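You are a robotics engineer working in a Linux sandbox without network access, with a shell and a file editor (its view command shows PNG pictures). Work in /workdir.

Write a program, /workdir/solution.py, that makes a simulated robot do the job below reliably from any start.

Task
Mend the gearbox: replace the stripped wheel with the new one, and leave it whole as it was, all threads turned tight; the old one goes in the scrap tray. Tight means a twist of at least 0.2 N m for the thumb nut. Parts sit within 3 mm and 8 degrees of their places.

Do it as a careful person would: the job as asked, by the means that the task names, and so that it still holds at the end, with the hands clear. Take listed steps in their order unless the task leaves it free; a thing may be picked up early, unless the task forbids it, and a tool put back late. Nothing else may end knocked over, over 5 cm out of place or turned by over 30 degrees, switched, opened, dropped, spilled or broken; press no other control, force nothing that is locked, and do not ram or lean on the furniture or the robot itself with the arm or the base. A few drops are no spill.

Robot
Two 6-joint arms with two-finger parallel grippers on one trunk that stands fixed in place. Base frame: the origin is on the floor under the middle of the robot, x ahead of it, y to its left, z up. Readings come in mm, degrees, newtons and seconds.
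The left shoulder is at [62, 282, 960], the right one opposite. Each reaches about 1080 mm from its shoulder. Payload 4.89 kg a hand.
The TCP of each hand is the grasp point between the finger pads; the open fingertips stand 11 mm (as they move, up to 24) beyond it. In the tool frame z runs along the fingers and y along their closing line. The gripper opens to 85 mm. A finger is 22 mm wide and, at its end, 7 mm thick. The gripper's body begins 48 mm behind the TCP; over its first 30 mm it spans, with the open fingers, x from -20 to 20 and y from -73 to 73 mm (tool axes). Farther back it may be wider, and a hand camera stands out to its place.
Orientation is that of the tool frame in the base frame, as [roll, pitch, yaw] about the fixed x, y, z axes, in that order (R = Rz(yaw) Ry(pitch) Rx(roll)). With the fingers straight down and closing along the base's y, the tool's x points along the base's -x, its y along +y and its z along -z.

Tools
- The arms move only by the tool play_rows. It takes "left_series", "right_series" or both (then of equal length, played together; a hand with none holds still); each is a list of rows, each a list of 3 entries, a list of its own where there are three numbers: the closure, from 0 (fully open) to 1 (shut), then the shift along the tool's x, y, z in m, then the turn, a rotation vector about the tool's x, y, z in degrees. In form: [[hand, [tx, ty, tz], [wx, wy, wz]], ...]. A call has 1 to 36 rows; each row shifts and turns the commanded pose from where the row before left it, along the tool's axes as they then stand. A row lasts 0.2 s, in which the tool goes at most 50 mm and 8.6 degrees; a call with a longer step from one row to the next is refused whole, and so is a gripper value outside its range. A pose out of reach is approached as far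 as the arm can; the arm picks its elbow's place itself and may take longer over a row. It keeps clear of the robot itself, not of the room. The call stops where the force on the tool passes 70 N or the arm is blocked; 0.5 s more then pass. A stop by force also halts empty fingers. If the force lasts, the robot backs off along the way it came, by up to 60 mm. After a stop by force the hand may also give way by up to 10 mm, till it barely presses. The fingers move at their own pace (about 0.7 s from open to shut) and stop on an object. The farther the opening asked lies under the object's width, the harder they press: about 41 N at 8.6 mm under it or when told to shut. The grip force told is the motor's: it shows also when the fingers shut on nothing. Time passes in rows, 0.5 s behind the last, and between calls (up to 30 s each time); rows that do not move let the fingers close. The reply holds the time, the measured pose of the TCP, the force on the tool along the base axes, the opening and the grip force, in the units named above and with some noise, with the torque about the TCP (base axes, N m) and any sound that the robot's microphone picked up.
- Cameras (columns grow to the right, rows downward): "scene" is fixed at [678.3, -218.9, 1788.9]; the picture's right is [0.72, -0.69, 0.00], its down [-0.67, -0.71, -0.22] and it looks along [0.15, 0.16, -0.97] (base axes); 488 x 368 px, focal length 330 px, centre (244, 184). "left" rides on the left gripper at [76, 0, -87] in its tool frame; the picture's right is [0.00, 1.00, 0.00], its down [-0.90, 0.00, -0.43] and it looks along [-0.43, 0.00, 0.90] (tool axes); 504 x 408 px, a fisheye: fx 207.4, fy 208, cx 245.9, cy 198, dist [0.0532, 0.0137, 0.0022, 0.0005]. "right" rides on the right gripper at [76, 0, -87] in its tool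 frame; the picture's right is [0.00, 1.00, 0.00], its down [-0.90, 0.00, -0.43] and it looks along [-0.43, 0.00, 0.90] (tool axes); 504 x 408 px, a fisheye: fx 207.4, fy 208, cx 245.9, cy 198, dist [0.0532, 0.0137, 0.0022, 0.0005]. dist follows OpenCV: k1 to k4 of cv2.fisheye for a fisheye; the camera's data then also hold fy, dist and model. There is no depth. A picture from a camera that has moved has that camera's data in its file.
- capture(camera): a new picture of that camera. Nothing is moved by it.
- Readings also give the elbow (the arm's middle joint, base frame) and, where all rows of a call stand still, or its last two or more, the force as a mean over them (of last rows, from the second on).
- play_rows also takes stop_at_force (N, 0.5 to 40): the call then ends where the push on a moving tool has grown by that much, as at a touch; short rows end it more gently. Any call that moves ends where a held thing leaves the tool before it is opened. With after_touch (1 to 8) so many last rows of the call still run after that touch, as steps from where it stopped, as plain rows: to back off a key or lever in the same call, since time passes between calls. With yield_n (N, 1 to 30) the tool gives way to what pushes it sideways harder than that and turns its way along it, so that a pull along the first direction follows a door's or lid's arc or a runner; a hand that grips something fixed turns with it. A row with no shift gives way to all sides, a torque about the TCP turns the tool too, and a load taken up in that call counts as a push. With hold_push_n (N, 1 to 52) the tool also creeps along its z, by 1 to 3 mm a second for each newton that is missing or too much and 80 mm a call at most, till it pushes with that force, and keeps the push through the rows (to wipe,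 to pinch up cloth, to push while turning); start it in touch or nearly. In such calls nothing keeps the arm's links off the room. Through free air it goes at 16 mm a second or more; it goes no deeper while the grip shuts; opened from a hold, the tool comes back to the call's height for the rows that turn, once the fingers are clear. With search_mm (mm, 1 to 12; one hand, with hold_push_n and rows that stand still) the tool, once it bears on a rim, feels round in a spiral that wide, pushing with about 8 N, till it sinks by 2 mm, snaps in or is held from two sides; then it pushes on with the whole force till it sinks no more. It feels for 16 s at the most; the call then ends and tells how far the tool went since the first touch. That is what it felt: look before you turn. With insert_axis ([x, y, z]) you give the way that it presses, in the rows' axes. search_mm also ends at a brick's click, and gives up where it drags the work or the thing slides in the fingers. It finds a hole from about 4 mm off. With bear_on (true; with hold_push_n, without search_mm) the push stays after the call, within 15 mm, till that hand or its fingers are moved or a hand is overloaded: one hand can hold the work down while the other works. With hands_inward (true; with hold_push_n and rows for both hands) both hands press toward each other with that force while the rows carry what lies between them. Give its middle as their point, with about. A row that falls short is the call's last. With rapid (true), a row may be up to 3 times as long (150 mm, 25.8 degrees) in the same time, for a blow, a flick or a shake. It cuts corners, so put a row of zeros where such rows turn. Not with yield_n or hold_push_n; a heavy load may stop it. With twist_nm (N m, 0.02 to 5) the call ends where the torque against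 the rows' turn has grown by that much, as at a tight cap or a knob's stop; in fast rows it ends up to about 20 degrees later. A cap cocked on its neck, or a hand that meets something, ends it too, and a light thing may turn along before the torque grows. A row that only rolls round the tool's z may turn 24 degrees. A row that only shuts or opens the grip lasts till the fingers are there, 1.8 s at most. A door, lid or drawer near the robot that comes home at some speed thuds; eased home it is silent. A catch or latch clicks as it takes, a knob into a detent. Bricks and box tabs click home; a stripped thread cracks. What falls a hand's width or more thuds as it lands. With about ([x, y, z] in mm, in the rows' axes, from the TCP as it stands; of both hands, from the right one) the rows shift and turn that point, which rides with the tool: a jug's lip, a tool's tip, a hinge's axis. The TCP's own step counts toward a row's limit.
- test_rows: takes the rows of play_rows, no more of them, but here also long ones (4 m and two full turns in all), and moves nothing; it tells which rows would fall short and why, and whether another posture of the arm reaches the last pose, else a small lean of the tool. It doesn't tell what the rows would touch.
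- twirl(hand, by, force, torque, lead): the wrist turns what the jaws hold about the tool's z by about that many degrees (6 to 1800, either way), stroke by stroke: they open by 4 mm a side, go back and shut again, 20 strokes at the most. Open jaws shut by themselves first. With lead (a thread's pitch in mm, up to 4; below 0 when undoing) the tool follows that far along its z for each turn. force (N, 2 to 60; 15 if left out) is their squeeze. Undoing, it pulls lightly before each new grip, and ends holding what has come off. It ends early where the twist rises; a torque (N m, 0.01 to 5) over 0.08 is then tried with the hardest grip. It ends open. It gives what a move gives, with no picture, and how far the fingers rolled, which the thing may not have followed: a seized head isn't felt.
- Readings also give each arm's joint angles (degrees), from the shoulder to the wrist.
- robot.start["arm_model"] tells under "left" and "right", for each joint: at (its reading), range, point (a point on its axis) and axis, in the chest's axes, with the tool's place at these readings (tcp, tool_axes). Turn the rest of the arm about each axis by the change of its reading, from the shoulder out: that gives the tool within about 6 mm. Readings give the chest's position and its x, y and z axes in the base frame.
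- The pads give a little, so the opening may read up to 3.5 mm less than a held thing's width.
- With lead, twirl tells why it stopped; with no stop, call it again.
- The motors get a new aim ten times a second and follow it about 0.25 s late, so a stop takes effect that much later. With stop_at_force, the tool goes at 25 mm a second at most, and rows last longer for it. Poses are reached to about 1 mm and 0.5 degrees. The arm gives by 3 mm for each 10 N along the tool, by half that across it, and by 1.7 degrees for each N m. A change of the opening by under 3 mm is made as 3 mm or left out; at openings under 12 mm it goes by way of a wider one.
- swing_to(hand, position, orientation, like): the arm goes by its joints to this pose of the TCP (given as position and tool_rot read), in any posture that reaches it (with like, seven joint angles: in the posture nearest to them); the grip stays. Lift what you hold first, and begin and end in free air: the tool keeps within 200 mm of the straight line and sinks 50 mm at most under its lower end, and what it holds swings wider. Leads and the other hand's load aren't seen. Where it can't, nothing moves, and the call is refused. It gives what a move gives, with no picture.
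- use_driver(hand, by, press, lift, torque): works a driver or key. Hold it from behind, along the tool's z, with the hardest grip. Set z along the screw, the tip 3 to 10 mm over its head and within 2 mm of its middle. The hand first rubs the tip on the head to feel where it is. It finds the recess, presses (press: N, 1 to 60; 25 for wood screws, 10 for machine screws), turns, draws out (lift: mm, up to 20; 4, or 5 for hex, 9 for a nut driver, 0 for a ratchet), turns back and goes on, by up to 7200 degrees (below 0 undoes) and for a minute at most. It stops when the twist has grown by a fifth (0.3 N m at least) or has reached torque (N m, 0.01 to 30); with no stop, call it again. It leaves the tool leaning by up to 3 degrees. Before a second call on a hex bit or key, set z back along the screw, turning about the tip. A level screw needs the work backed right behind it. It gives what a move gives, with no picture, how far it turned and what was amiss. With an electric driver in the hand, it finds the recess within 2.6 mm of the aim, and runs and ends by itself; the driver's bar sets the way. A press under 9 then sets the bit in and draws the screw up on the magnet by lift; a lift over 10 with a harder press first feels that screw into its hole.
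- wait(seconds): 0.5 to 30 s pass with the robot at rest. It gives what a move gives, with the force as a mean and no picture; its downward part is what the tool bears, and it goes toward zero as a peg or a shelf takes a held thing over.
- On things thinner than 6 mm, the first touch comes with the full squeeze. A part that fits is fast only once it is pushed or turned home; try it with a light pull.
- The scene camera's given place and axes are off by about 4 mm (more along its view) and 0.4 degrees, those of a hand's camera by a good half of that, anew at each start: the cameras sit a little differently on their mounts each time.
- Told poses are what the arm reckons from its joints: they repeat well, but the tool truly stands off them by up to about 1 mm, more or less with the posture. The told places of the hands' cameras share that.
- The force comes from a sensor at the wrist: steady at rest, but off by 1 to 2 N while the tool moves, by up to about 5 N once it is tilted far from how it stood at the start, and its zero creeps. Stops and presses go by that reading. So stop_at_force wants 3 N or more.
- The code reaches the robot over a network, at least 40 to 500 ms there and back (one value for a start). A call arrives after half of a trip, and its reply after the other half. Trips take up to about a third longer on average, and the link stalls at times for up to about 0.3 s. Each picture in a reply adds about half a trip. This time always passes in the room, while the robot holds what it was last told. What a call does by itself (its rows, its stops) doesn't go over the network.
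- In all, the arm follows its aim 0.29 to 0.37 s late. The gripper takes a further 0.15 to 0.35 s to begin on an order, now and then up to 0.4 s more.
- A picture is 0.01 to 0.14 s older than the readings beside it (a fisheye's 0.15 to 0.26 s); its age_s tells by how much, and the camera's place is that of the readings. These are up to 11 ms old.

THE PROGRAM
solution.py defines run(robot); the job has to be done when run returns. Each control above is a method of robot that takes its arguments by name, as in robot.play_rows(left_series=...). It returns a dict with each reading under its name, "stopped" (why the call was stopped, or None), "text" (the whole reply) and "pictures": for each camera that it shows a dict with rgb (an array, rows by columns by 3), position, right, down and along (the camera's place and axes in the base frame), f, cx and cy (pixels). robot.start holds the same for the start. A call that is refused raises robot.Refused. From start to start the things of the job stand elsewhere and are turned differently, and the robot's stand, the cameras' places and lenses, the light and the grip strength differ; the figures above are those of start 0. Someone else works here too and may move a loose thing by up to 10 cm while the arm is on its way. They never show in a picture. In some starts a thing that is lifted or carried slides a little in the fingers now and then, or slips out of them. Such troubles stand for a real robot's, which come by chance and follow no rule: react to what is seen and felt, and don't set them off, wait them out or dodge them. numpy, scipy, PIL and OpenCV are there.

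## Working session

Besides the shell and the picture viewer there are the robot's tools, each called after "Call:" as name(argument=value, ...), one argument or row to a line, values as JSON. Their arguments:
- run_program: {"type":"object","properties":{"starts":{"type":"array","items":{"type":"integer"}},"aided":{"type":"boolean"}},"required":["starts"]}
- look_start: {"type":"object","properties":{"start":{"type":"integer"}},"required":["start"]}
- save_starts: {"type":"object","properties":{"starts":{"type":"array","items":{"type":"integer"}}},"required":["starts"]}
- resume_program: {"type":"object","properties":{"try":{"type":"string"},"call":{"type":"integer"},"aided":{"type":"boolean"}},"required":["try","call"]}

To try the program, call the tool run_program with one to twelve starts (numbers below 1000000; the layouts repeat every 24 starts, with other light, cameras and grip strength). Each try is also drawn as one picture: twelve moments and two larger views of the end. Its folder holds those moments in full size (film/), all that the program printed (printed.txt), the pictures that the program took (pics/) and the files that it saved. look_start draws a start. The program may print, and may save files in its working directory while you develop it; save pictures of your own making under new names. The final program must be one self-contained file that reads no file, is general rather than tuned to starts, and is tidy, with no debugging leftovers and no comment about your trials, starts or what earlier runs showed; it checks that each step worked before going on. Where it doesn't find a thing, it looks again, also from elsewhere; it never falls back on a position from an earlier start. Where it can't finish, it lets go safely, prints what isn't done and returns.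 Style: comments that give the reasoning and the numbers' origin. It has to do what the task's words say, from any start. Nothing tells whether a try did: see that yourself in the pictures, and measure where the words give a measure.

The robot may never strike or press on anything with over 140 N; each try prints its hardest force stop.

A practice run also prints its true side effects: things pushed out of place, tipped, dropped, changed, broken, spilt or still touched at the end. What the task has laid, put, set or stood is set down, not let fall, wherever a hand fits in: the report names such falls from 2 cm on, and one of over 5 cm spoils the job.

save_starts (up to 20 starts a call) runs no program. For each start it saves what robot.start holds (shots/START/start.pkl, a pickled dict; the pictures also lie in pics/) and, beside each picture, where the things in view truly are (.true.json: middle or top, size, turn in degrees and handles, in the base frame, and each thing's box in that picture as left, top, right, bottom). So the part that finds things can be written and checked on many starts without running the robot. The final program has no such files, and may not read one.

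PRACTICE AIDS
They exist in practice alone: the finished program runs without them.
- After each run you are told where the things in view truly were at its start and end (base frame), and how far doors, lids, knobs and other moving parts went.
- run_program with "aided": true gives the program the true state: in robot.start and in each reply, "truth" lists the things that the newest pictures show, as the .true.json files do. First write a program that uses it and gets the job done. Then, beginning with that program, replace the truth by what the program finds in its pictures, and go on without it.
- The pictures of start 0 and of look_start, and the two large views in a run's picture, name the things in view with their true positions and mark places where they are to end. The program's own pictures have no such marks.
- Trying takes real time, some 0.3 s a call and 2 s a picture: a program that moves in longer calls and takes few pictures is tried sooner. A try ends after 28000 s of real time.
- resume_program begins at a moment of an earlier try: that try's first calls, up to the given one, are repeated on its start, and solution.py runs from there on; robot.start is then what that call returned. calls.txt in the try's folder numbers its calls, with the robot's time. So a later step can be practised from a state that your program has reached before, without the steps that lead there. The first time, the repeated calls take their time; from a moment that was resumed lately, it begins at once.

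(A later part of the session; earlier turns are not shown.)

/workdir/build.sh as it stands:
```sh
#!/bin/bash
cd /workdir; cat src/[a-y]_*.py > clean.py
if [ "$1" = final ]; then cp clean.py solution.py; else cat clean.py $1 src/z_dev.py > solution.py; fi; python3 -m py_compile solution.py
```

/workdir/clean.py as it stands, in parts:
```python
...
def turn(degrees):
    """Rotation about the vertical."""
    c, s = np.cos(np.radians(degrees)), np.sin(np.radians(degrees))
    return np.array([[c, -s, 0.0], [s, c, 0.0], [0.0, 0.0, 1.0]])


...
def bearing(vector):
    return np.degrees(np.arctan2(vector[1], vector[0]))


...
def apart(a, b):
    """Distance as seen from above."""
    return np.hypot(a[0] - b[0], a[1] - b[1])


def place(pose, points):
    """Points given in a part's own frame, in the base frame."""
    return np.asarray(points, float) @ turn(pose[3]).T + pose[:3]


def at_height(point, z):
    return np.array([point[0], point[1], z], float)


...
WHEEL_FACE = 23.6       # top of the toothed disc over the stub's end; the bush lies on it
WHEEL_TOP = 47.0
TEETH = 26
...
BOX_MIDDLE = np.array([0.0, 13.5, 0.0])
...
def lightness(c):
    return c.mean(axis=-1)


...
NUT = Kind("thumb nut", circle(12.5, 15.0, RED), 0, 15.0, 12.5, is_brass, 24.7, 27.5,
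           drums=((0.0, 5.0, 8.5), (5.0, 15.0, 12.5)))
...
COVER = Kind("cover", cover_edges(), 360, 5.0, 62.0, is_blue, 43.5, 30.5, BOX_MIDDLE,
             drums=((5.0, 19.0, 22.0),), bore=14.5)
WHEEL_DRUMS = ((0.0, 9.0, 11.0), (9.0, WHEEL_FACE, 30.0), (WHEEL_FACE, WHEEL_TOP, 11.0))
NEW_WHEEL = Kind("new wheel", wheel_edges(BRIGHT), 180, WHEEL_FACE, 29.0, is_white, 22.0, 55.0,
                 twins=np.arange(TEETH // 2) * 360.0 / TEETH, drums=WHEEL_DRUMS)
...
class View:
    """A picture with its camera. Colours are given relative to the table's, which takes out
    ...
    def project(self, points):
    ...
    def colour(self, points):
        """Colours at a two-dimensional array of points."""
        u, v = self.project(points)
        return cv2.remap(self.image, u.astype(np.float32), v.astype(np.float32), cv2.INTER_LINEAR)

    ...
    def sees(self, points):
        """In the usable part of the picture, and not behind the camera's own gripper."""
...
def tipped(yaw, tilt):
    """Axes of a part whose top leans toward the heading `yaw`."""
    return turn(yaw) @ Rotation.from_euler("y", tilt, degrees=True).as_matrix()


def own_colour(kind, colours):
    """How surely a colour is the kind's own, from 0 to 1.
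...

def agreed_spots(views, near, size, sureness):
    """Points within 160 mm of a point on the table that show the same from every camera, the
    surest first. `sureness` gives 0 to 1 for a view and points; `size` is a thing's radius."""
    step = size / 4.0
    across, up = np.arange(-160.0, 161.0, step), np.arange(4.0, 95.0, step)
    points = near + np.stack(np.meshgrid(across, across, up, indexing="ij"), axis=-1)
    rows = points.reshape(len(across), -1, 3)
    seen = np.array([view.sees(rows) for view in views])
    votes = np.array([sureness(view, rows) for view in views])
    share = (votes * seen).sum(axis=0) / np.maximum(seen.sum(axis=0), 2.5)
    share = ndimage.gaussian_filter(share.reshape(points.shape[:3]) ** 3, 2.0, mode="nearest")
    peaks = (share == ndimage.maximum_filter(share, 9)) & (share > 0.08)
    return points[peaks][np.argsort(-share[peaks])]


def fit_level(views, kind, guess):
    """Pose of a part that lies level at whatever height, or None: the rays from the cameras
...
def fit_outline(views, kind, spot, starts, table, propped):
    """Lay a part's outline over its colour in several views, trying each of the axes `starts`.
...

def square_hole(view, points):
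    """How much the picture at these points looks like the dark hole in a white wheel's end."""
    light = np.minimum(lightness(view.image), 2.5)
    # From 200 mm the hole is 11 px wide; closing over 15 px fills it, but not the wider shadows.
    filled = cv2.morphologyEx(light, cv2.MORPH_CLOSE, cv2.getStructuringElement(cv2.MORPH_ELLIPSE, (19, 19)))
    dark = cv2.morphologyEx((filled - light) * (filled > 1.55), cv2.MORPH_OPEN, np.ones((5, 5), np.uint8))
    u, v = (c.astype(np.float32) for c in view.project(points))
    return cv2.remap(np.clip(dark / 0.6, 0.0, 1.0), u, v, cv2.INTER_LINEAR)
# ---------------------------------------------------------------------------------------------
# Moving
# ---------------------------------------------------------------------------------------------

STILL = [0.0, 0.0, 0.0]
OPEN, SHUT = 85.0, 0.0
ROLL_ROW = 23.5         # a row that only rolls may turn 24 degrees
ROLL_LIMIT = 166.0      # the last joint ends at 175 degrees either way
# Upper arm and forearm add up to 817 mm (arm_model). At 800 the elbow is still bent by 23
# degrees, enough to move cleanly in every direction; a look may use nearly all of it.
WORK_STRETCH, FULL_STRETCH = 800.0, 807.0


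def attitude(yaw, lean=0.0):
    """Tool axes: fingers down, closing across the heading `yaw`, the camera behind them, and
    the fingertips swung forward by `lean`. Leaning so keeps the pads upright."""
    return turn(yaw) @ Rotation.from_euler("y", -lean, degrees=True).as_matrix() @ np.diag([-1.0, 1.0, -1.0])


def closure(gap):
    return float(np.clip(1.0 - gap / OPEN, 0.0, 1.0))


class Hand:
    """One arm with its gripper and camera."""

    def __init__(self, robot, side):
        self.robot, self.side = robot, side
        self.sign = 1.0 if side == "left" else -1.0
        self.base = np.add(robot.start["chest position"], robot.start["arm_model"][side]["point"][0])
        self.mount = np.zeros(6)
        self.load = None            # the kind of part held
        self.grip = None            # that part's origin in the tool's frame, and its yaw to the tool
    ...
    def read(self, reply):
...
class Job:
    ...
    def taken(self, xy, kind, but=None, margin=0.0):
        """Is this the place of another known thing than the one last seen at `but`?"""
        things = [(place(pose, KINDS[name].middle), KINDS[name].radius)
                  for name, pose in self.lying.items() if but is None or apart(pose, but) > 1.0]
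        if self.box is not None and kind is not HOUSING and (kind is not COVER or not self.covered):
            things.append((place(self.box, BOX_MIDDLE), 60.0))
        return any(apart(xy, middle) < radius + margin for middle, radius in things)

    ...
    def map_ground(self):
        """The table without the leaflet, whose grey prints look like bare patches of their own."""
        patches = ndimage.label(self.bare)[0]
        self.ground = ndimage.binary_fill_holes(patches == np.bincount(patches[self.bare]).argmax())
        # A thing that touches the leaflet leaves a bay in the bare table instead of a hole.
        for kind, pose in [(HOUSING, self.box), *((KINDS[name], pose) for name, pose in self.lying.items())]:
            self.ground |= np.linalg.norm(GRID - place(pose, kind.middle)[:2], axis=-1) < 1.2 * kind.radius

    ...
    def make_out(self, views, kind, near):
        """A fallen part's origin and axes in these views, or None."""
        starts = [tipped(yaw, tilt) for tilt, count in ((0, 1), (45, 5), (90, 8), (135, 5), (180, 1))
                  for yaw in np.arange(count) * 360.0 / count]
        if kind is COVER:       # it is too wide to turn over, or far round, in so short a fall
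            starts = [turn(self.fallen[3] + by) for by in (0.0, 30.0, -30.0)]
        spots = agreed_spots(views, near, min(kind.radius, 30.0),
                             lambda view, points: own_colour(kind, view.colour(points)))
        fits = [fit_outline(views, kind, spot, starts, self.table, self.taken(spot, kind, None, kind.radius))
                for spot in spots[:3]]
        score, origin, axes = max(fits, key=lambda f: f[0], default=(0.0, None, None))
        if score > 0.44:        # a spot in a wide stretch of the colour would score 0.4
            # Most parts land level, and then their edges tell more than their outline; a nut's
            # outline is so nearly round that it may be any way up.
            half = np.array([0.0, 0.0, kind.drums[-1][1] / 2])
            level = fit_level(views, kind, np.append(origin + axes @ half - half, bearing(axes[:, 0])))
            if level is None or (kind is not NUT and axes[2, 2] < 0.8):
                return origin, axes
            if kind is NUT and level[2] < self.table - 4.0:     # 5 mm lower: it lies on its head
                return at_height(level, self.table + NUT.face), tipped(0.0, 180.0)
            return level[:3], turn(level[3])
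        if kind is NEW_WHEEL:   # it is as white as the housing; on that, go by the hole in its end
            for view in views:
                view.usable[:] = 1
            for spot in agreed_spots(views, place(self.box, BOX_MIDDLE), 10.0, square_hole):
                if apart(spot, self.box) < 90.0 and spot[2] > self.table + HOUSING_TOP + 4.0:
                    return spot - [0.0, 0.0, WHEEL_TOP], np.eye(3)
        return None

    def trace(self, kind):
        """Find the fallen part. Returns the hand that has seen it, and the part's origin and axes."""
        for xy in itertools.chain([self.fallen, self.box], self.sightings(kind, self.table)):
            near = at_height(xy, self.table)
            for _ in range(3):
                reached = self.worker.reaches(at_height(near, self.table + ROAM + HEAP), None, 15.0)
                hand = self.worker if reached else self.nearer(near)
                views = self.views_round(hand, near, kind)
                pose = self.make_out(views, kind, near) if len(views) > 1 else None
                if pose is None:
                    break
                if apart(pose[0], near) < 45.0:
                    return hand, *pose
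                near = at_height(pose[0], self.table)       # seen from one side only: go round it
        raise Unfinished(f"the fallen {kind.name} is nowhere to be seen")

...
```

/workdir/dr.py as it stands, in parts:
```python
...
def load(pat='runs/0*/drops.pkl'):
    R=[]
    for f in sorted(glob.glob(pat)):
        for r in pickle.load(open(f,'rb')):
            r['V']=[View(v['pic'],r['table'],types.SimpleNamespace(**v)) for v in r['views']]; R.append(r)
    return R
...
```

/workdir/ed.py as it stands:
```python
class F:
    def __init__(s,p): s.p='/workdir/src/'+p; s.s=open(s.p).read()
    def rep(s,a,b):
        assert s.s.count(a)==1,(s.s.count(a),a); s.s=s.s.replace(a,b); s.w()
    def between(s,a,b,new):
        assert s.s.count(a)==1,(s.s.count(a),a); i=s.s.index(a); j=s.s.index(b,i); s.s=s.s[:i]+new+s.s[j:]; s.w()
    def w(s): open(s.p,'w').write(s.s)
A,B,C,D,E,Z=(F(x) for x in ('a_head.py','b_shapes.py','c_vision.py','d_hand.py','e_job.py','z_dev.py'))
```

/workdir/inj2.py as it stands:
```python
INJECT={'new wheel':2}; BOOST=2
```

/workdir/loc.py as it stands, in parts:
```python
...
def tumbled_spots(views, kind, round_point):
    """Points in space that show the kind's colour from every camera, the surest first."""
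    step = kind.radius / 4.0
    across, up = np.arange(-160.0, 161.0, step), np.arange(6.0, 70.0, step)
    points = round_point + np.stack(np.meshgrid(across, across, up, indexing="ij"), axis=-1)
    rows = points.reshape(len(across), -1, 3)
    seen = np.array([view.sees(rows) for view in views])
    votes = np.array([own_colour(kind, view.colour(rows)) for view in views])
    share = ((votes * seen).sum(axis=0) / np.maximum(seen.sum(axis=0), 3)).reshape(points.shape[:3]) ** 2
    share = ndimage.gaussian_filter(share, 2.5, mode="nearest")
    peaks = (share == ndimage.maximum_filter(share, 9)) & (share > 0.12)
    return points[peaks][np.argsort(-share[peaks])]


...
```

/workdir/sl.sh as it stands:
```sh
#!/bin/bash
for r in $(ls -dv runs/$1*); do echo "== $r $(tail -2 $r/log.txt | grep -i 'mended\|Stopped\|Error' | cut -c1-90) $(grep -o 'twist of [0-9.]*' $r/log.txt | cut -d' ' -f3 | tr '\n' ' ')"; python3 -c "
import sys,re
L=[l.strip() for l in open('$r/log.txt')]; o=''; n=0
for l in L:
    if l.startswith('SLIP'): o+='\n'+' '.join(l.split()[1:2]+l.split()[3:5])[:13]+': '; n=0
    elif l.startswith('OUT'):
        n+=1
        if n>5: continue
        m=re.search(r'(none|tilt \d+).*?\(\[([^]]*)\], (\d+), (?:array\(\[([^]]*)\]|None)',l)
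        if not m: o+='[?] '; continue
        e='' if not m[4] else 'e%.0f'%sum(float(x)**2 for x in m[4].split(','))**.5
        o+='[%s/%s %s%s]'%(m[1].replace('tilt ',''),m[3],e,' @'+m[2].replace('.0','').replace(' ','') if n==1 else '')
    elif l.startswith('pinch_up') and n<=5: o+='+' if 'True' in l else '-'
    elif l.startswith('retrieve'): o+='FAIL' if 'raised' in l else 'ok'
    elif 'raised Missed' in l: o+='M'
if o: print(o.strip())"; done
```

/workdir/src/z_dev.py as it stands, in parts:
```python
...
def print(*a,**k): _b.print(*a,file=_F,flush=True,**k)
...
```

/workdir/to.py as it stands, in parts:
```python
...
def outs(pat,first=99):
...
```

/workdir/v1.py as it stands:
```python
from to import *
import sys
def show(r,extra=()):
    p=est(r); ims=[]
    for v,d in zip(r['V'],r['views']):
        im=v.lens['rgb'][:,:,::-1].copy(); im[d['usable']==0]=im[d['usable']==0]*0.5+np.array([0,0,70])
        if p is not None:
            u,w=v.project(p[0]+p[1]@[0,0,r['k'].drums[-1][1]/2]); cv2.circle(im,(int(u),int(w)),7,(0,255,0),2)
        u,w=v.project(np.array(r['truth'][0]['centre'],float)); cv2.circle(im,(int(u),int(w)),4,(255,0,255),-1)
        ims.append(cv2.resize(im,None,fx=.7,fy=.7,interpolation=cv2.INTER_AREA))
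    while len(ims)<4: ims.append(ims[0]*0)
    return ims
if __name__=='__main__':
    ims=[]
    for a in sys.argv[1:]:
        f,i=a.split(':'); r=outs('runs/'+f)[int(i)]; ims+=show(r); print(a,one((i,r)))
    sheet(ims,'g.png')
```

```bash
cd /workdir && cat > tw.py <<'EOF'
from to import *
on=[];ab=[];seen=set()
for f in sorted(glob.glob('runs/0[2-9]*/outs.pkl')):
    for r in pickle.load(open(f,'rb')):
        if r['kind']!='new wheel' or not r['truth'] or 'box' not in r: continue
        d=apart(r['truth'][0]['centre'],place(r['box'],BOX_MIDDLE)); k=(tuple(np.round(np.array(r['truth'][0]['centre'])/2)),r['truth'][0]['tilt']//4)
        if k in seen or apart(r['near'],r['box'])>110: continue
        seen.add(k); r['f']=f
        if d<80: on.append(r)
        elif d>110: ab.append(r)
print(len(on),len(ab))
for r in on: print(np.round((np.array(r['truth'][0]['centre'])-r['box'][:3])@turn(r['box'][3])),r['truth'][0]['tilt'],len(r['views']),end='; ')
pickle.dump((on,ab),open('wheels.pkl','wb'))
print(on[0]['truth'][0])
EOF
python3 tw.py; cat exp_common.py; grep -n "STEP" runs/020_start14/log.txt -A1 | grep -v "^--" | cut -c1-70 | sed -n 9,18p; free -g | head -2; nproc
```

```text
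9 5
[ 0. -0. 31.] 136 4; [ 1.  1. 31.] 137 4; [-48.  50.  55.] 0 4; [ 0.  1. 26.] 0 4; [-21.  42.  57.] 20 4; [-6. 27. 50.] 41 4; [-0. -2. 26.] 0 4; [-4.  3. 38.] 34 4; [-0.  0. 27.] 0 4; {'name': 'new wheel', 'centre': [776.0, 177.0, 770.0], 'size': [62.0, 62.0, 47.0], 'yaw': -169.0, 'tilt': 136, 'foot_top_z': [723.0, 816.0]}

import json as _json, random as _rnd
def TR(robot,hand):
    t=robot.capture(camera=hand.side).get('truth',[])+robot.capture(camera='scene').get('truth',[])
    return [x for x in t if 'centre' in x]
TN={'cover':'gear cover','bush':'bronze bush'}
def true_pose(x,kind):
    p=np.array([*x['centre'][:2],x['foot_top_z'][0],x['yaw']],float)
    if kind in (COVER,HOUSING): p[:3]-=turn(p[3])@BOX_MIDDLE
    return p
def setup(robot,side,mount,table):
    job=Job(robot); job.table=table; job.worker=job.hands[side=='right']; job.helper=job.other(job.worker); job.worker.mount=np.array(mount)
    job.survey(); T=[x for x in robot.capture(camera='scene')['truth'] if 'centre' in x]
    job.box=true_pose([x for x in T if x['name']=='gear housing'][0],HOUSING); job.box[2]=table; job.home=job.box.copy()
    job.fitted=set()
    for name,kind in KINDS.items():
        c=[x for x in T if x['name']==TN.get(kind.name,kind.name)]
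        if name in PLACES and any(apart(true_pose(x,kind),place(job.box,PLACES[name]))<4 for x in c): job.fitted.add(name)
    for name,kind in KINDS.items():
        c=[x for x in T if x['name']==TN.get(kind.name,kind.name) and x['foot_top_z'][0]<742 and apart(x['centre'],job.box)>30 and all(apart(true_pose(x,kind),p)>5 for p in job.lying.values())]
        if name not in job.fitted and c: job.lying[name]=true_pose(c[0],kind); job.lying[name][2]=table
    job.find_box(); print(job.fitted,job.lying)
    return job
77:STEP take_off ('cover',)
78-   fit375 #185 cover [784.49  63.77 771.49 -98.47] q1.00 err [-0.15
89:STEP take_off ('bush',)
90-   fit401 #201 housing [784.59  63.75 739.49 -98.53] q1.00 err [-0.
101:STEP scrap_old_wheel ()
102-   fit428 #218 housing [784.62  63.96 739.49 -98.48] q0.99 err [-0
114:STEP install ('new wheel', 24.0, 15.0)
115-   fit474 #245 new wheel [908.66 180.15 739.49 104.44] q1.00 err [
129:STEP install ('bush', 23.4)
130-   fit504 #266 bush [826.86 349.77 739.49 -98.53] q1.00 err [-0.14
               total        used        free      shared  buff/cache   available
Mem:               3           0           2           0           1           3
2
```

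```bash
cd /workdir && cat > te.py <<'EOF'
from to import *
exec(open('teeth.py').read())
def load(f):
    on,ab=pickle.load(open(f,'rb')); return on+ab
def job(i):
    r=R[i]; V=[View(v['pic'],r['table'],types.SimpleNamespace(**v)) for v in r['views']]; t=time.time()
    T=r['truth'][0]; s,o,ax=fit_teeth(V,place(r['box'],BOX_MIDDLE)); c=o+ax[:,2]*23.5; e=c-T['centre']; tilt=np.degrees(np.arccos(ax[2,2]))
    d=apart(T['centre'],place(r['box'],BOX_MIDDLE))
    return '%d %s s%.3f tilt %.0f/%d err %s %.0fs %s'%(i,'ABSENT' if d>110 else np.round((np.array(T['centre'])-r['box'][:3])@turn(r['box'][3])),s,tilt,T['tilt'],e,time.time()-t,'<<<' if d<110 and (abs(tilt-T['tilt'])>8 or np.linalg.norm(e)>4) else '')
if __name__=='__main__':
    import multiprocessing as mp
    R=load('wheels.pkl'); I=[int(a) for a in sys.argv[1:]] or range(len(R))
    with mp.Pool(2) as P: print('\n'.join(P.map(job,I)))
EOF
cat > teeth.py <<'EOF'
def teeth_shown(views, middles, axes):
    """How plainly rings of teeth show, for discs with these middles and axes: the swing of the
    lightness that repeats once a tooth, taken over four teeth at a time."""
    angles = np.arange(4 * TEETH) * 2 * np.pi / (4 * TEETH)
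    first = np.cross(axes, [1.0, 0.0, 0.01])
    first /= np.linalg.norm(first, axis=1, keepdims=True)
    rings = middles[:, None] + 30.0 * (np.cos(angles)[:, None] * first[:, None]
                                       + np.sin(angles)[:, None] * np.cross(axes, first)[:, None])
    total = 0.0
    for view in views:
        light = np.log(np.maximum(lightness(view.colour(rings)), 0.8))
        waves = light * np.exp(1j * TEETH * angles) * view.sees(rings)
        total = total + ndimage.uniform_filter1d(waves, 16, axis=1, mode="wrap")
    return np.sqrt(abs(total) / len(views)).mean(axis=1)

def fit_teeth(views, near):
    ups = np.array([tipped(yaw, tilt)[:, 2] for tilt in range(0, 76, 5)
                    for yaw in np.arange(0.0, 360.0, 360.0 / (1 + int(72 * np.sin(np.radians(tilt)))))])
    best = (0.0, near, np.eye(3))
    spots=[s for s in agreed_spots(views, near, 10.0, square_hole) if apart(s,near)<100 and s[2]>near[2]+30][:6]
    for hole, (depth, way) in itertools.product(spots, ((WHEEL_TOP - WHEEL_FACE, 1.0), (9.0, -1.0))):
        scores = teeth_shown(views, hole - depth * ups, ups)
        up = ups[scores.argmax()]
        if scores.max() > best[0]:
            best = scores.max(), hole - WHEEL_TOP * up * (way > 0), tipped(bearing(way*up), np.degrees(np.arccos(way*up[2])))
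    return best
EOF
OMP_NUM_THREADS=1 python3 te.py
```

```text
0 [ 0. -0. 31.] s0.170 tilt 45/136 err [ 15.   52.1 -13.5] 1s <<<
1 [ 1.  1. 31.] s0.160 tilt 65/137 err [ 5.1 28.4 -9.3] 1s <<<
2 [-48.  50.  55.] s0.226 tilt 155/0 err [  5.6   0.4 -17.5] 1s <<<
3 [ 0.  1. 26.] s0.389 tilt 0/0 err [-0.3  1.4 -0.7] 1s 
4 [-21.  42.  57.] s0.316 tilt 20/20 err [0.1 0.6 0.2] 1s 
5 [-6. 27. 50.] s0.162 tilt 70/41 err [-1.1 -6.2  1.1] 1s <<<
6 [-0. -2. 26.] s0.352 tilt 0/0 err [ 1.4  1.5 -0.3] 1s 
7 [-4.  3. 38.] s0.201 tilt 55/34 err [ 23.9 -48.3  17.8] 1s <<<
8 [-0.  0. 27.] s0.443 tilt 0/0 err [ 0.3 -0.7 -1.2] 1s 
9 ABSENT s0.166 tilt 50/0 err [-167.7  187.2   -7.5] 1s 
10 ABSENT s0.150 tilt 60/0 err [ 102.9 -125.     2. ] 1s 
11 ABSENT s0.151 tilt 75/0 err [375.3 458.4 778.8] 1s 
12 ABSENT s0.148 tilt 145/133 err [-103.1  115.8   -8. ] 1s 
13 ABSENT s0.142 tilt 160/133 err [-154.8   51.9   26.2] 1s 
```

```bash
cd /workdir && cat > teeth.py <<'EOF'
def teeth_shown(views, middles, ups, share_phase):
    """How plainly rings of teeth show round these middles and axes: the swing of the lightness
    that repeats once a tooth, taken over four teeth at a time."""
    angles = np.arange(4 * TEETH) * 2 * np.pi / (4 * TEETH)
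    first = np.cross(ups, [1.0, 0.0, 0.01])
    first /= np.linalg.norm(first, axis=1, keepdims=True)
    rings = middles[:, None] + 30.0 * (np.cos(angles)[:, None] * first[:, None]
                                       + np.sin(angles)[:, None] * np.cross(ups, first)[:, None])
    waves = []
    for view in views:
        light = np.log(np.maximum(lightness(view.colour(rings)), 0.8))
        light -= ndimage.uniform_filter1d(light, 4, axis=1, mode="wrap")
        wave = np.clip(light,-0.15,0.15) * np.exp(1j * TEETH * angles) 
        waves.append(ndimage.uniform_filter1d(wave, 16, axis=1, mode="wrap"))
    waves=np.array(waves)
    return (share_phase*abs(waves.mean(axis=0))+(1-share_phase)*abs(waves).mean(axis=0)).mean(axis=1)

def fit_teeth(views, near):
    draw = np.random.default_rng(0)
    poses = np.hstack([near + draw.uniform([-80.0, -80.0, 24.0], [80.0, 80.0, 75.0], (20000, 3)),
                       draw.normal(0.0, 0.5, (20000, 3))*[1,1,0] + [0.0, 0.0, 1.0]])
    for spread, keep, ph in ((4.0, 300,0), (3.0, 100,.5), (3.0, 50,.5), (2.0, 30,.5), (1.5, 20,1), (1.0, 10,1), (0.5, 5,1),(0,1,1)):
        poses[:, 3:] /= np.linalg.norm(poses[:, 3:], axis=1, keepdims=True)
        scores = np.concatenate([teeth_shown(views, p[:, :3], p[:, 3:],ph) for p in np.array_split(poses,len(poses)//4000+1)])
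        best = poses[np.argsort(-scores)[:keep]]
        poses = np.repeat(best, 3000 // keep, axis=0)
        poses = np.vstack([best, poses + spread * draw.normal(size=poses.shape) * [1, 1, 1, 1/30, 1/30, 1/30]])
    face, up = best[0, :3], best[0, 3:]
    ends = face + np.outer([WHEEL_TOP - WHEEL_FACE, 9.0], up)
    dark = sum(square_hole(view, ends[None]) for view in views)[0]
    print(dark,end=' ')
    way = 1 if dark[0] > dark[1] else -1
    return scores.max(), (face - WHEEL_FACE * up if way>0 else ends[1]), tipped(bearing(way*up), np.degrees(np.arccos(way*up[2])))
EOF
OMP_NUM_THREADS=1 python3 te.py
```

```text
[2.  2.4] [2.1 2.5] [4.  1.4] [4.  1.9] [0.4 0.1] [1.7 0.3] [3.5 3.1] [4.  2.1] [3.  1.8] [3. 1.] [4.  2.1] [0.9 0.2] [1.4 2.9] [3.  0.8] 0 [ 0. -0. 31.] s0.050 tilt 136/136 err [ 0.5  0.6 -0.7] 2s 
1 [ 1.  1. 31.] s0.045 tilt 138/137 err [-0.5  0.2 -0.9] 2s 
2 [-48.  50.  55.] s0.080 tilt 1/0 err [0.2 0.6 0.7] 2s 
3 [ 0.  1. 26.] s0.090 tilt 1/0 err [-0.1  0.4 -0.3] 2s 
4 [-21.  42.  57.] s0.083 tilt 20/20 err [0.5 0.4 0.2] 2s 
5 [-6. 27. 50.] s0.050 tilt 40/41 err [0.6 1.  0.6] 2s 
6 [-0. -2. 26.] s0.085 tilt 1/0 err [0.5 1.3 0.1] 2s 
7 [-4.  3. 38.] s0.070 tilt 34/34 err [ 0.2 -0.2 -0.1] 2s 
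8 [-0.  0. 27.] s0.095 tilt 1/0 err [ 0.1 -0.1 -0.3] 1s 
9 ABSENT s0.023 tilt 31/0 err [-157.1  185.7    5.1] 1s 
10 ABSENT s0.017 tilt 36/0 err [  95.2 -114.9    6.3] 2s 
11 ABSENT s0.018 tilt 34/0 err [448.4 434.6 743.8] 1s 
12 ABSENT s0.020 tilt 138/133 err [-141.7   87.    11.6] 2s 
13 ABSENT s0.019 tilt 38/133 err [-163.1   26.5   15.4] 1s 
```

```bash
cd /workdir && cat > tw.py <<'EOF'
from to import *
on=[];ab=[];seen=set()
for f in sorted(glob.glob('runs/0[2-9]*/outs.pkl')):
    for r in pickle.load(open(f,'rb')):
        if r['kind']!='new wheel' or not r['truth'] or 'box' not in r or len(r['views'])<2: continue
        d=apart(r['truth'][0]['centre'],r['near']); k=(tuple(np.round(np.array(r['truth'][0]['centre'])/8)),r['truth'][0]['tilt']//4,tuple(np.round(r['near'][:2]/40)))
        if k in seen: continue
        seen.add(k); r['f']=f
        (on if d<120 else ab).append(r)
print(len(on),len(ab))
pickle.dump((on,ab),open('wheels.pkl','wb'))
EOF
python3 tw.py
cat > te.py <<'EOF'
from to import *
exec(open('teeth.py').read())
def load(f):
    on,ab=pickle.load(open(f,'rb')); return on+ab
def job(i):
    r=R[i]; V=[View(v['pic'],r['table'],types.SimpleNamespace(**v)) for v in r['views']]; t=time.time()
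    T=r['truth'][0]; s,o,ax=fit_teeth(V,r['near']); c=o+ax[:,2]*23.5; e=c-T['centre']; tilt=np.degrees(np.arccos(ax[2,2]))
    d=apart(T['centre'],r['near']); bad=abs(tilt-T['tilt'])>8 or np.linalg.norm(e)>4
    return '%d:%s%.0f'%(i,'A' if d>120 else 't%d '%T['tilt'],s*1000)+(' <<d%.0f z%.0f tilt %.0f e%.0f %s'%(d,T['centre'][2]-740,tilt,np.linalg.norm(e),INFO) if bad and (d<=120 or s>0.028) else '')
if __name__=='__main__':
    import multiprocessing as mp
    R=load('wheels.pkl'); I=[int(a) for a in sys.argv[1:]] or range(len(R)); t=time.time()
    with mp.Pool(2) as P: print('; '.join(P.map(job,I)),(time.time()-t)/len(I)*2)
EOF
python3 - <<'EOF'
s=open('teeth.py').read()
s=s.replace('''[-80.0, -80.0, 24.0], [80.0, 80.0, 75.0], (20000, 3)),
                       draw.normal(0.0, 0.5, (20000, 3))*[1,1,0] + [0.0, 0.0, 1.0]])''','''[-110.0, -110.0, 15.0], [110.0, 110.0, 70.0], (60000, 3)),
                       draw.normal(0.0, 0.6, (60000, 3)) + [0.0, 0.0, 0.8]])''')
s=s.replace("print(dark,end=' ')","global INFO; INFO=dark").replace("face, up = best[0, :3], best[0, 3:]","face, up = best[0, :3], best[0, 3:]*np.sign(best[0,5])")
open('teeth.py','w').write(s)
EOF
OMP_NUM_THREADS=1 python3 te.py
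```

```text
43 27
0:t0 70; 1:t0 70; 2:t0 75; 3:t0 71; 4:t136 50; 5:t136 50; 6:t137 44; 7:t0 80; 8:t0 73; 9:t133 65; 10:t0 89; 11:t0 82; 12:t0 90; 13:t20 82; 14:t0 85; 15:t133 29; 16:t133 33 <<d88 z23 tilt 141 e2 [0.  0.9]; 17:t133 39; 18:t133 21 <<d92 z23 tilt 95 e128 [0. 3.]; 19:t133 32; 20:t0 87; 21:t0 78; 22:t0 83; 23:t0 81; 24:t0 82; 25:t133 70; 26:t133 78; 27:t133 78; 28:t133 56; 29:t0 93; 30:t0 46 <<d33 z23 tilt 2 e7 [2.5 1. ]; 31:t41 50; 32:t0 85; 33:t34 70; 34:t34 65; 35:t0 95; 36:t0 101; 37:t133 80; 38:t133 79; 39:t90 29; 40:t0 91; 41:t0 96; 42:t0 93; 43:A20; 44:A21; 45:A23; 46:A15; 47:A10; 48:A14; 49:A12; 50:A19; 51:A19; 52:A11; 53:A18; 54:A18; 55:A18; 56:A21; 57:A22; 58:A23; 59:A20; 60:A20; 61:A18; 62:A25; 63:A20; 64:A39 <<d123 z23 tilt 3 e8 [2.3 0.8]; 65:A22; 66:A22; 67:A23; 68:A63; 69:A17 3.136405713217599
```

```bash
cd /workdir && python3 - <<'EOF'
from ed import *
i=C.s.index('def square_hole(view, points):')
C.s=C.s[:i]+'''def square_hole(view, points):
    """How much the picture at these points looks like the dark hole in a white wheel's end."""
    light = np.minimum(lightness(view.image), 2.5)
    # From 200 mm the hole is 11 px wide; closing over 19 px fills it, but not the wider shadows.
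    filled = cv2.morphologyEx(light, cv2.MORPH_CLOSE, cv2.getStructuringElement(cv2.MORPH_ELLIPSE, (19, 19)))
    dark = cv2.morphologyEx((filled - light) * (filled > 1.55), cv2.MORPH_OPEN, np.ones((5, 5), np.uint8))
    u, v = (c.astype(np.float32) for c in view.project(points))
    return cv2.remap(np.clip(dark / 0.6, 0.0, 1.0), u, v, cv2.INTER_LINEAR)


def teeth_shown(views, middles, ups, in_step):
    """How plainly white teeth show round each of these middles and axes: the swing of the
    lightness that repeats once a tooth, taken over four teeth at a time.

    in_step: from 0 to 1, how far the views also have to agree on where each tooth is.
    """
    angles = np.arange(4 * TEETH)[:, None] * 2 * np.pi / (4 * TEETH)
    first = np.cross(ups, [1.0, 0.0, 0.01])
    first /= np.linalg.norm(first, axis=1, keepdims=True)
    rings = middles[:, None] + 30.0 * (np.cos(angles) * first[:, None] + np.sin(angles) * np.cross(ups, first)[:, None])
    light = np.log(np.maximum([lightness(view.colour(rings)) for view in views], 0.8))
    # The clipping keeps one strong edge from counting as much as several teeth.
    swing = np.clip(light - ndimage.uniform_filter1d(light, 4, mode="wrap"), -0.15, 0.15)
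    waves = ndimage.uniform_filter1d(swing * np.exp(1j * TEETH * angles[:, 0]), 16, mode="wrap")
    return (in_step * abs(waves.mean(axis=0)) + (1.0 - in_step) * abs(waves).mean(axis=0)).mean(axis=1)


def fit_teeth(views, near):
    """Origin and axes of the white wheel within 110 mm of a point on the table, or None.

    On the white housing it has no outline, but its teeth show. A ring that only touches them
    already scores a little, so the best of many random rings are varied, less each round.
    """
    draw = np.random.default_rng(0)
    rings = np.hstack([near + draw.uniform([-110.0, -110.0, 15.0], [110.0, 110.0, 70.0], (60000, 3)),
                       draw.normal([0.0, 0.0, 0.8], 0.6, (60000, 3))])
    for keep, spread, in_step in ((300, 4.0, 0.0), (100, 3.0, 0.5), (50, 3.0, 0.5), (30, 2.0, 0.5),
                                  (20, 1.5, 1.0), (10, 1.0, 1.0), (5, 0.5, 1.0), (1, 0.0, 1.0)):
        rings[:, 3:] /= np.linalg.norm(rings[:, 3:], axis=1, keepdims=True) * np.copysign(1.0, rings[:, 5:])
        scores = np.concatenate([teeth_shown(views, batch[:, :3], batch[:, 3:], in_step)
                                 for batch in np.array_split(rings, len(rings) // 3000)])
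        best = rings[np.argsort(-scores)[:keep]]
        steps = draw.normal(0.0, spread, (3000, 6)) / [1.0, 1.0, 1.0, 30.0, 30.0, 30.0]
        rings = np.vstack([best, np.repeat(best, 3000 // keep, axis=0) + steps])
    if scores.max() < 0.03:     # other edges give up to 0.025, plain teeth 0.05 to 0.1
        return None
    # The ring is the disc's upper face. The hole tells if the hub or the short stub stands on it.
    face, up = best[0, :3], best[0, 3:]
    ends = face + np.outer([WHEEL_TOP - WHEEL_FACE, WHEEL_DRUMS[0][1]], up)
    hub, stub = sum(square_hole(view, ends[None]) for view in views)[0]
    origin, axis = (face - WHEEL_FACE * up, up) if hub > stub else (ends[1], -up)
    return origin, tipped(bearing(axis), np.degrees(np.arccos(axis[2])))


'''
C.w()
C.between('def agreed_spots(','    across, up =','''def agreed_spots(views, kind, near):
    """Points within 160 mm of a point on the table that have the kind's colour from every camera,
    the surest first."""
    step = min(kind.radius, 30.0) / 4.0
''')
C.rep("sureness(view, rows) for view","own_colour(kind, view.colour(rows)) for view")
E.between('''        starts = [tipped(yaw, tilt) for tilt, count''','''    def trace(''','''        toothed = fit_teeth(views, near) if kind is NEW_WHEEL else None
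        if toothed is not None:
            return toothed
        starts = [tipped(yaw, tilt) for tilt, count in ((0, 1), (45, 5), (90, 8), (135, 5), (180, 1))
                  for yaw in np.arange(count) * 360.0 / count]
        if kind is COVER:       # it is too wide to turn over, or far round, in so short a fall
            starts = [turn(self.fallen[3] + by) for by in (0.0, 30.0, -30.0)]
        fits = [fit_outline(views, kind, spot, starts, self.table, self.taken(spot, kind, None, kind.radius))
                for spot in agreed_spots(views, kind, near)[:3]]
        score, origin, axes = max(fits, key=lambda f: f[0], default=(0.0, None, None))
        if score < 0.44:        # a spot in a wide stretch of the colour would score 0.4
            return None
        # Most parts land level, and then their edges tell more than their outline; a nut's
        # outline is so nearly round that it may be any way up.
        half = np.array([0.0, 0.0, kind.drums[-1][1] / 2])
        level = fit_level(views, kind, np.append(origin + axes @ half - half, bearing(axes[:, 0])))
        if level is None or (kind is not NUT and axes[2, 2] < 0.8):
            return origin, axes
        if kind is NUT and level[2] < self.table - 4.0:     # 5 mm lower: it lies on its head
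            return at_height(level, self.table + NUT.face), tipped(0.0, 180.0)
        return level[:3], turn(level[3])

''')
E.rep('''        self.ground = ndimage.binary_fill_holes(patches == np.bincount(patches[self.bare]).argmax())
''','''        filled = ndimage.binary_fill_holes(patches == np.bincount(patches[self.bare]).argmax())
        self.ground = ndimage.binary_erosion(filled, iterations=6)      # 15 mm, for the cameras' errors
''')
EOF
tail -c 300 src/b_shapes.py | cat -A | tail -3; head -3 src/d_hand.py; grep -n "^# ----" -B3 clean.py | sed -n 1,40p | cut -c1-60 | grep -c .; ./build.sh inj2.py; python3 lint.py | tail -3;  OMP_NUM_THREADS=1 python3 v1.py 029_start6:1 029_start6:2 029_start12:5 029_start8:7
```

```text
            180, 20.0, 70.0, is_red, agreement=0.35, stand_off=70.0)$
$
$
# ---------------------------------------------------------------------------------------------
# Moving
# ---------------------------------------------------------------------------------------------
34
no attr set()
never used set()
long []
029_start6:1 1 new wheel z50 tilt 41/41 err [0.7 0.8 0.3] 3s  []
029_start6:2 2 new wheel z26 tilt 1/0 err [0.6 1.3 0.2] 3s  []
029_start12:5 5 new wheel z23 tilt 1/0 err [ 0.2 -0.2  0.3] 2s  []
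029_start8:7 7 new wheel z26 tilt 1/0 err [ 0.4 -0.1 -0.8] 3s  []
```

```bash
cd /workdir && echo "INJECT={'new wheel':3}; BOOST=2.5" > inj2.py; ./build.sh inj2.py
```

```text
(no output)
```

Call:
run_program(
  starts=[1,3,6,7,12,15],
  aided=true,
)

```text
start 1: the program ran to its end; ended at 763 s after 406 calls; force stops 0; side effects: none; picture: runs/030_start1/film.png
truly, at the start (base frame, mm): gear housing middle [832.0, -48.0, 765.0], turned -111.0 degrees; worm shaft middle [846.0, -85.0, 758.0], turned -111.0 degrees; new wheel middle [936.0, 90.0, 763.0], turned -53.0 degrees; bronze bush middle [819.0, -43.0, 777.0], turned -111.0 degrees; gear cover middle [832.0, -48.0, 781.0], turned -111.0 degrees; thumb nut middle [801.0, 11.0, 784.0], turned -111.0 degrees; thumb nut middle [770.0, -72.0, 784.0], turned -111.0 degrees; thumb nut middle [878.0, -65.0, 784.0], turned -111.0 degrees; stripped wheel middle [819.0, -43.0, 766.0], turned -111.0 degrees; scrap tray top [849.0, -339.0, 744.0], turned -72.0 degrees; scrap tray middle [849.0, -339.0, 755.0], turned -72.0 degrees
truly, at the end (base frame, mm): gear housing middle [832.0, -48.0, 765.0], turned -110.0 degrees; worm shaft middle [847.0, -85.0, 758.0], turned -110.0 degrees; new wheel middle [946.0, -140.0, 763.0], turned -90.0 degrees; bronze bush middle [800.0, -495.0, 750.0], turned -110.0 degrees; gear cover middle [922.0, -510.0, 750.0], turned -110.0 degrees; thumb nut middle [775.0, 66.0, 747.0], turned 45.0 degrees; thumb nut middle [891.0, -166.0, 747.0], turned 30.0 degrees; thumb nut middle [771.0, -440.0, 747.0], turned 15.0 degrees; stripped wheel middle [848.0, -339.0, 767.0], turned -131.0 degrees; scrap tray top [849.0, -339.0, 744.0], turned -72.0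 degrees

start 3: the program ran to its end; ended at 765 s after 396 calls; force stops 0; side effects: none; picture: runs/030_start3/film.png
truly, at the start (base frame, mm): gear housing middle [743.0, 36.0, 765.0], turned -53.0 degrees; worm shaft middle [781.0, 29.0, 758.0], turned -53.0 degrees; new wheel middle [814.0, 197.0, 763.0], turned -70.0 degrees; bronze bush middle [732.0, 28.0, 777.0], turned -53.0 degrees; gear cover middle [743.0, 36.0, 781.0], turned -53.0 degrees; thumb nut middle [676.0, 42.0, 784.0], turned -53.0 degrees; thumb nut middle [730.0, -29.0, 784.0], turned -53.0 degrees; thumb nut middle [782.0, 66.0, 784.0], turned -53.0 degrees; stripped wheel middle [732.0, 28.0, 766.0], turned -53.0 degrees; scrap tray top [936.0, -16.0, 744.0], turned 101.0 degrees
truly, at the end (base frame, mm): gear housing middle [742.0, 36.0, 765.0], turned -52.0 degrees; worm shaft middle [781.0, 29.0, 758.0], turned -52.0 degrees; new wheel middle [862.0, 133.0, 765.0], turned 119.0 degrees; bronze bush middle [665.0, 200.0, 750.0], turned -52.0 degrees; gear cover middle [730.0, -140.0, 750.0], turned -52.0 degrees; thumb nut middle [705.0, 155.0, 747.0], turned 108.0 degrees; thumb nut middle [850.0, 96.0, 747.0], turned 111.0 degrees; thumb nut middle [735.0, 210.0, 747.0], turned 109.0 degrees; stripped wheel middle [936.0, -17.0, 767.0], turned -50.0 degrees; scrap tray top [936.0, -16.0, 744.0], turned 101.0 degrees

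start 6: the program ran to its end; ended at 1647 s after 761 calls; force stops 0; side effects: none; picture: runs/030_start6/film.png
truly, at the start (base frame, mm): gear housing middle [846.0, -46.0, 765.0], turned -24.0 degrees; worm shaft middle [884.0, -34.0, 758.0], turned -24.0 degrees; new wheel middle [924.0, 155.0, 763.0], turned 99.0 degrees; bronze bush middle [841.0, -58.0, 777.0], turned -24.0 degrees; gear cover middle [846.0, -46.0, 781.0], turned -24.0 degrees; thumb nut middle [786.0, -73.0, 784.0], turned -24.0 degrees; thumb nut middle [866.0, -109.0, 784.0], turned -24.0 degrees; thumb nut middle [866.0, -1.0, 784.0], turned -24.0 degrees; stripped wheel middle [841.0, -58.0, 766.0], turned -24.0 degrees; scrap tray top [719.0, -342.0, 744.0], turned -71.0 degrees; scrap tray middle [719.0, -342.0, 755.0], turned -71.0 degrees
truly, at the end (base frame, mm): gear housing middle [837.0, -49.0, 765.0], turned -25.0 degrees; worm shaft middle [875.0, -37.0, 758.0], turned -25.0 degrees; new wheel middle [831.0, -61.0, 766.0], turned 155.0 degrees; bronze bush middle [832.0, -61.0, 777.0], turned -76.0 degrees; gear cover middle [838.0, -49.0, 781.0], turned -25.0 degrees; thumb nut middle [776.0, -75.0, 784.0], turned 63.0 degrees; thumb nut middle [856.0, -112.0, 784.0], turned 64.0 degrees; thumb nut middle [858.0, -4.0, 784.0], turned 91.0 degrees; stripped wheel middle [718.0, -342.0, 767.0], turned -45.0 degrees; scrap tray top [719.0, -342.0, 744.0], turned -71.0 degrees; scrap tray middle [719.0, -342.0, 755.0], turned -71.0 degrees

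start 7: the program ran to its end; ended at 665 s after 348 calls; force stops 0; side effects: none; picture: runs/030_start7/film.png
truly, at the start (base frame, mm): gear housing middle [775.0, -55.0, 765.0], turned -30.0 degrees; worm shaft middle [814.0, -47.0, 758.0], turned -30.0 degrees; new wheel middle [953.0, -59.0, 763.0], turned 168.0 degrees; bronze bush middle [769.0, -67.0, 777.0], turned -30.0 degrees; gear cover middle [775.0, -55.0, 781.0], turned -30.0 degrees; thumb nut middle [712.0, -76.0, 784.0], turned -30.0 degrees; thumb nut middle [788.0, -120.0, 784.0], turned -30.0 degrees; thumb nut middle [800.0, -12.0, 784.0], turned -30.0 degrees; stripped wheel middle [769.0, -67.0, 766.0], turned -30.0 degrees; scrap tray top [851.0, -246.0, 744.0], turned -96.0 degrees; scrap tray middle [851.0, -246.0, 755.0], turned -96.0 degrees
truly, at the end (base frame, mm): gear housing middle [776.0, -55.0, 765.0], turned -30.0 degrees; worm shaft middle [815.0, -47.0, 758.0], turned -30.0 degrees; new wheel middle [886.0, -46.0, 765.0], turned 147.0 degrees; bronze bush middle [720.0, -250.0, 750.0], turned -29.0 degrees; gear cover middle [716.0, 110.0, 750.0], turned -30.0 degrees; thumb nut middle [740.0, -175.0, 747.0], turned 113.0 degrees; thumb nut middle [680.0, -135.0, 747.0], turned 123.0 degrees; thumb nut middle [685.0, -200.0, 747.0], turned 110.0 degrees; stripped wheel middle [852.0, -246.0, 767.0], turned -30.0 degrees; scrap tray top [851.0, -246.0, 744.0], turned -96.0 degrees

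start 12: the program ran to its end; ended at 1463 s after 772 calls; force stops 0; side effects: none; picture: runs/030_start12/film.png
truly, at the start (base frame, mm): gear housing middle [783.0, 190.0, 765.0], turned -31.0 degrees; worm shaft middle [822.0, 198.0, 758.0], turned -31.0 degrees; new wheel middle [960.0, 43.0, 763.0], turned -15.0 degrees; bronze bush middle [776.0, 178.0, 777.0], turned -31.0 degrees; gear cover middle [783.0, 190.0, 781.0], turned -31.0 degrees; thumb nut middle [720.0, 170.0, 784.0], turned -31.0 degrees; thumb nut middle [795.0, 125.0, 784.0], turned -31.0 degrees; thumb nut middle [808.0, 232.0, 784.0], turned -31.0 degrees; stripped wheel middle [776.0, 178.0, 766.0], turned -31.0 degrees; scrap tray top [894.0, -185.0, 744.0], turned -62.0 degrees
truly, at the end (base frame, mm): gear housing middle [782.0, 189.0, 765.0], turned -32.0 degrees; worm shaft middle [822.0, 197.0, 758.0], turned -32.0 degrees; new wheel middle [776.0, 178.0, 766.0], turned -31.0 degrees; bronze bush middle [776.0, 178.0, 777.0], turned -43.0 degrees; gear cover middle [783.0, 190.0, 781.0], turned -32.0 degrees; thumb nut middle [719.0, 170.0, 784.0], turned 106.0 degrees; thumb nut middle [794.0, 124.0, 784.0], turned 85.0 degrees; thumb nut middle [808.0, 231.0, 784.0], turned 79.0 degrees; stripped wheel middle [898.0, -183.0, 767.0], turned -55.0 degrees; scrap tray top [894.0, -185.0, 744.0], turned -62.0 degrees

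start 15: the program ran to its end; ended at 1413 s after 709 calls; force stops 0; side effects: none; picture: runs/030_start15/film.png
truly, at the start (base frame, mm): gear housing middle [760.0, -7.0, 765.0], turned -65.0 degrees; worm shaft middle [796.0, -23.0, 758.0], turned -65.0 degrees; new wheel middle [901.0, 81.0, 763.0], turned 14.0 degrees; bronze bush middle [747.0, -13.0, 777.0], turned -65.0 degrees; gear cover middle [760.0, -7.0, 781.0], turned -65.0 degrees; thumb nut middle [696.0, 12.0, 784.0], turned -65.0 degrees; thumb nut middle [733.0, -68.0, 784.0], turned -65.0 degrees; thumb nut middle [805.0, 14.0, 784.0], turned -65.0 degrees; stripped wheel middle [747.0, -13.0, 766.0], turned -65.0 degrees; scrap tray top [911.0, -273.0, 744.0], turned -75.0 degrees; scrap tray middle [911.0, -273.0, 755.0], turned -75.0 degrees
truly, at the end (base frame, mm): gear housing middle [759.0, -9.0, 765.0], turned -65.0 degrees; worm shaft middle [795.0, -24.0, 758.0], turned -65.0 degrees; new wheel middle [747.0, -14.0, 766.0], turned 115.0 degrees; bronze bush middle [747.0, -15.0, 777.0], turned -65.0 degrees; gear cover middle [759.0, -9.0, 781.0], turned -65.0 degrees; thumb nut middle [696.0, 10.0, 784.0], turned 57.0 degrees; thumb nut middle [733.0, -69.0, 784.0], turned 74.0 degrees; thumb nut middle [804.0, 12.0, 784.0], turned 48.0 degrees; stripped wheel middle [910.0, -274.0, 767.0], turned -68.0 degrees; scrap tray top [911.0, -273.0, 744.0], turned -75.0 degrees
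```

```bash
cd /workdir && ./sl.sh 030
```

```text
== runs/030_start1 Stopped, as the fallen new wheel cannot be picked up. Not done: put in the new wheel; put  
506 new wheel: [1/0 e4 @936,90,764]ok
621 new wheel: [135/133 e2 @927,-113,763][134/133 e2]-[134/133 e2]-[137/133 e1][134/133 e1]-FAIL
== runs/030_start3 Stopped, as the new wheel is nowhere to be seen. Not done: put in the new wheel; put on th 
500 new wheel: [1/0 e2 @797,35,795][1/0 e2]+[1/0 e1]ok
594 new wheel: [11/12 e1 @862,133,765][12/12 e1]ok
== runs/030_start6 The gearbox is mended. 0.33 0.29 0.32 
633 new wheel: [0/0 e2 @664,198,763]ok
680 new wheel: [138/133 e2 @882,119,763][135/133 e5]+[0/0 e5]ok
821 new wheel: [1/0 e6 @846,254,763]ok
== runs/030_start7 Stopped, as the new wheel is nowhere to be seen. Not done: put in the new wheel; put on th 
520 new wheel: [162/19 e14 @886,-46,765][19/19 e0]ok
== runs/030_start12 The gearbox is mended. 0.30 0.35 0.33 
541 new wheel: [65/90 e11 @830,88,771][88/90 e4]+[1/0 e1]ok
647 new wheel: [34/35 e1 @772,182,778]+[1/0 e1]ok
726 new wheel: [137/133 e2 @971,199,763][135/133 e1]+
781 new wheel: FAIL[134/133 e2 @890,89,763]+[1/0 e1]ok
== runs/030_start15 The gearbox is mended. 0.33 0.32 0.34 
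573 new wheel: [1/0 e1 @894,166,763]ok
614 new wheel: [35/35 e1 @852,10,770][34/35 e0]+[1/0 e1]ok
719 new wheel: [0/0 e0 @889,162,763]ok
```

```bash
cd /workdir && sed -n '/SLIP 621/,$p' runs/030_start1/log.txt | cut -c1-200 | head -24; echo; sed -n '/SLIP 726/,/retrieve 8/p' runs/030_start12/log.txt | cut -c1-180 | grep -v "fit[0-9]" | head -12;  OMP_NUM_THREADS=1 python3 v1.py 030_start1:2 030_start1:5
```

```text
  SLIP 621 #319 new wheel r [862.8 -80.9 853.5] y-31.1 l0.1 F[0.41 0.64 0.09] T0.01 gap44.8
     [([927.0, -113.0, 763.0], 133), ([927.0, -113.0, 763.0], 133)]
  seat621 raised Slipped('new wheel')
The new wheel slipped out of the fingers.
  OUT 636 #332 new wheel 4 tilt 135 az -27 low -1.6 ([927.0, -113.0, 763.0], 133, array([-1.33, -0.14, -1.36]))
  OUT 652 #342 new wheel 4 tilt 134 az -26 low -1.7 ([927.0, -113.0, 763.0], 133, array([-0.57, -0.25, -1.58]))
   !652 #343 test_rows right hand would fall short: row 6, 7, 8, 9, 10, 11, 12, 13 (row 6: joint 3 at its end (1 is at the shoulder); short by 3.0 mm and 8.0 degrees; another posture of the arm reache
  pinch_up 652 #343 False tcp [ 911.19 -105.69  795.14] yaw 154 lean -15 w 22 r [ 924.8 -173.8  861.5] y-78.2 l0.1 F[ 0.35  0.34 -0.4 ] T-0.01 gap85.2
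  OUT 670 #353 new wheel 4 tilt 134 az -27 low -1.4 ([927.0, -113.0, 763.0], 133, array([-0.86, -0.06, -1.33]))
  feel_to 679 #357 to 795.3 {'step': 3.0} True r [ 911.6 -105.1  803.1] y-26.8 l14.9 F[-0.4  0.5 -1. ] T-0.03 gap35.6
  pinch_up 686 #361 False tcp [ 910.9  -105.38  795.32] yaw -27 lean 15 w 22 r [ 910.6 -105.   859.1] y-26.8 l14.9 F[-0.6  0.6 -0.6] T-0.04 gap36.0
  OUT 699 #371 new wheel 4 tilt 137 az 74 low -1.6 ([947.0, -152.0, 763.0], 133, array([-1.01,  0.07, -1.03]))
  OUT 717 #381 new wheel 4 tilt 134 az 74 low -0.9 ([947.0, -152.0, 763.0], 133, array([-1.  , -0.36, -0.88]))
  feel_to 726 #385 to 795.1 {'step': 3.0} True r [ 940.9 -172.3  798.4] y-105.7 l-29.9 F[0.8 2.2 0.9] T0.04 gap36.0
  pinch_up 733 #389 False tcp [ 940.47 -172.23  795.14] yaw -106 lean -30 w 22 r [ 940.8 -172.1  860.7] y-105.6 l-29.9 F[0.8 1.9 0.6] T0.03 gap36.0
   !735 #390 play_rows right hand out of reach, approached as far as the arm can: row 6 (row 6: joint 3 at its end (1 is at the shoulder); short by 5.0 mm and 4.0 degrees)
  OUT 751 #401 new wheel 4 tilt 135 az 101 low -2.8 ([946.0, -140.0, 763.0], 133, array([ 0.86, -1.35, -2.47]))
  retrieve751 raised Unfinished('the fallen new wheel cannot be picked up')
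Stopped, as the fallen new wheel cannot be picked up. Not done: put in the new wheel; put on the bush; put on the cover; run down thumb nut 1; run down thumb nut 2; run down thumb nut 3; tighten thumb

  SLIP 726 #382 new wheel l [865.2 197.1 854.4] y4.7 l0.2 F[-0.62 -0.22  0.37] T0.00 gap44.4
     [([975.0, 205.0, 763.0], 133), ([970.0, 198.0, 763.0], 133)]
The new wheel slipped out of the fingers.
  OUT 738 #393 new wheel 4 tilt 137 az 136 low 0.9 ([971.0, 199.0, 763.0], 133, array([0.15, 0.52, 1.69]))
  OUT 759 #401 new wheel 4 tilt 135 az 140 low -0.1 ([971.0, 199.0, 763.0], 133, array([-0.93, -1.07,  0.4 ]))
  feel_to 772 #405 to 783.8 {'step': 3.0} False l [970.  198.  784.3] y-40.2 l35.1 F[1.3 0.6 1.3] T-0.11 gap74.5
  feel_to 776 #407 to 814.7 {'force': 9.0, 'step': 3.0, 'yield_n': 2.0} False l [970.5 197.7 815.2] y-40.1 l35.1 F[ 1.   0.  -0.2] T-0.08 gap62.4
  pinch_up 776 #407 True tcp [970.07 197.93 783.75] yaw -40 lean 35 w 60 l [970.5 197.7 815.2] y-40.1 l35.1 F[ 1.   0.  -0.2] T-0.08 gap62.4
   !781 #410 play_rows heard: thud | stopped in row 11 (left hand): the held thing left the tool; the commanded pose is now the measured one
  SLIP 781 #410 new wheel l [895.7  94.7 886.4] y19.1 l-1.2 F[-0.5 -0.1  0.3] T-0.01 gap0.0
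     [([892.0, 90.0, 763.0], 133), ([892.0, 89.0, 763.0], 133)]
  lay_righted781 raised Slipped('new wheel')
030_start1:2 2 new wheel z23 tilt 134/133 err [-0.6 -0.2 -1.6] 2s  []
030_start1:5 5 new wheel z23 tilt 134/133 err [-1.  -0.4 -0.9] 2s  []
```

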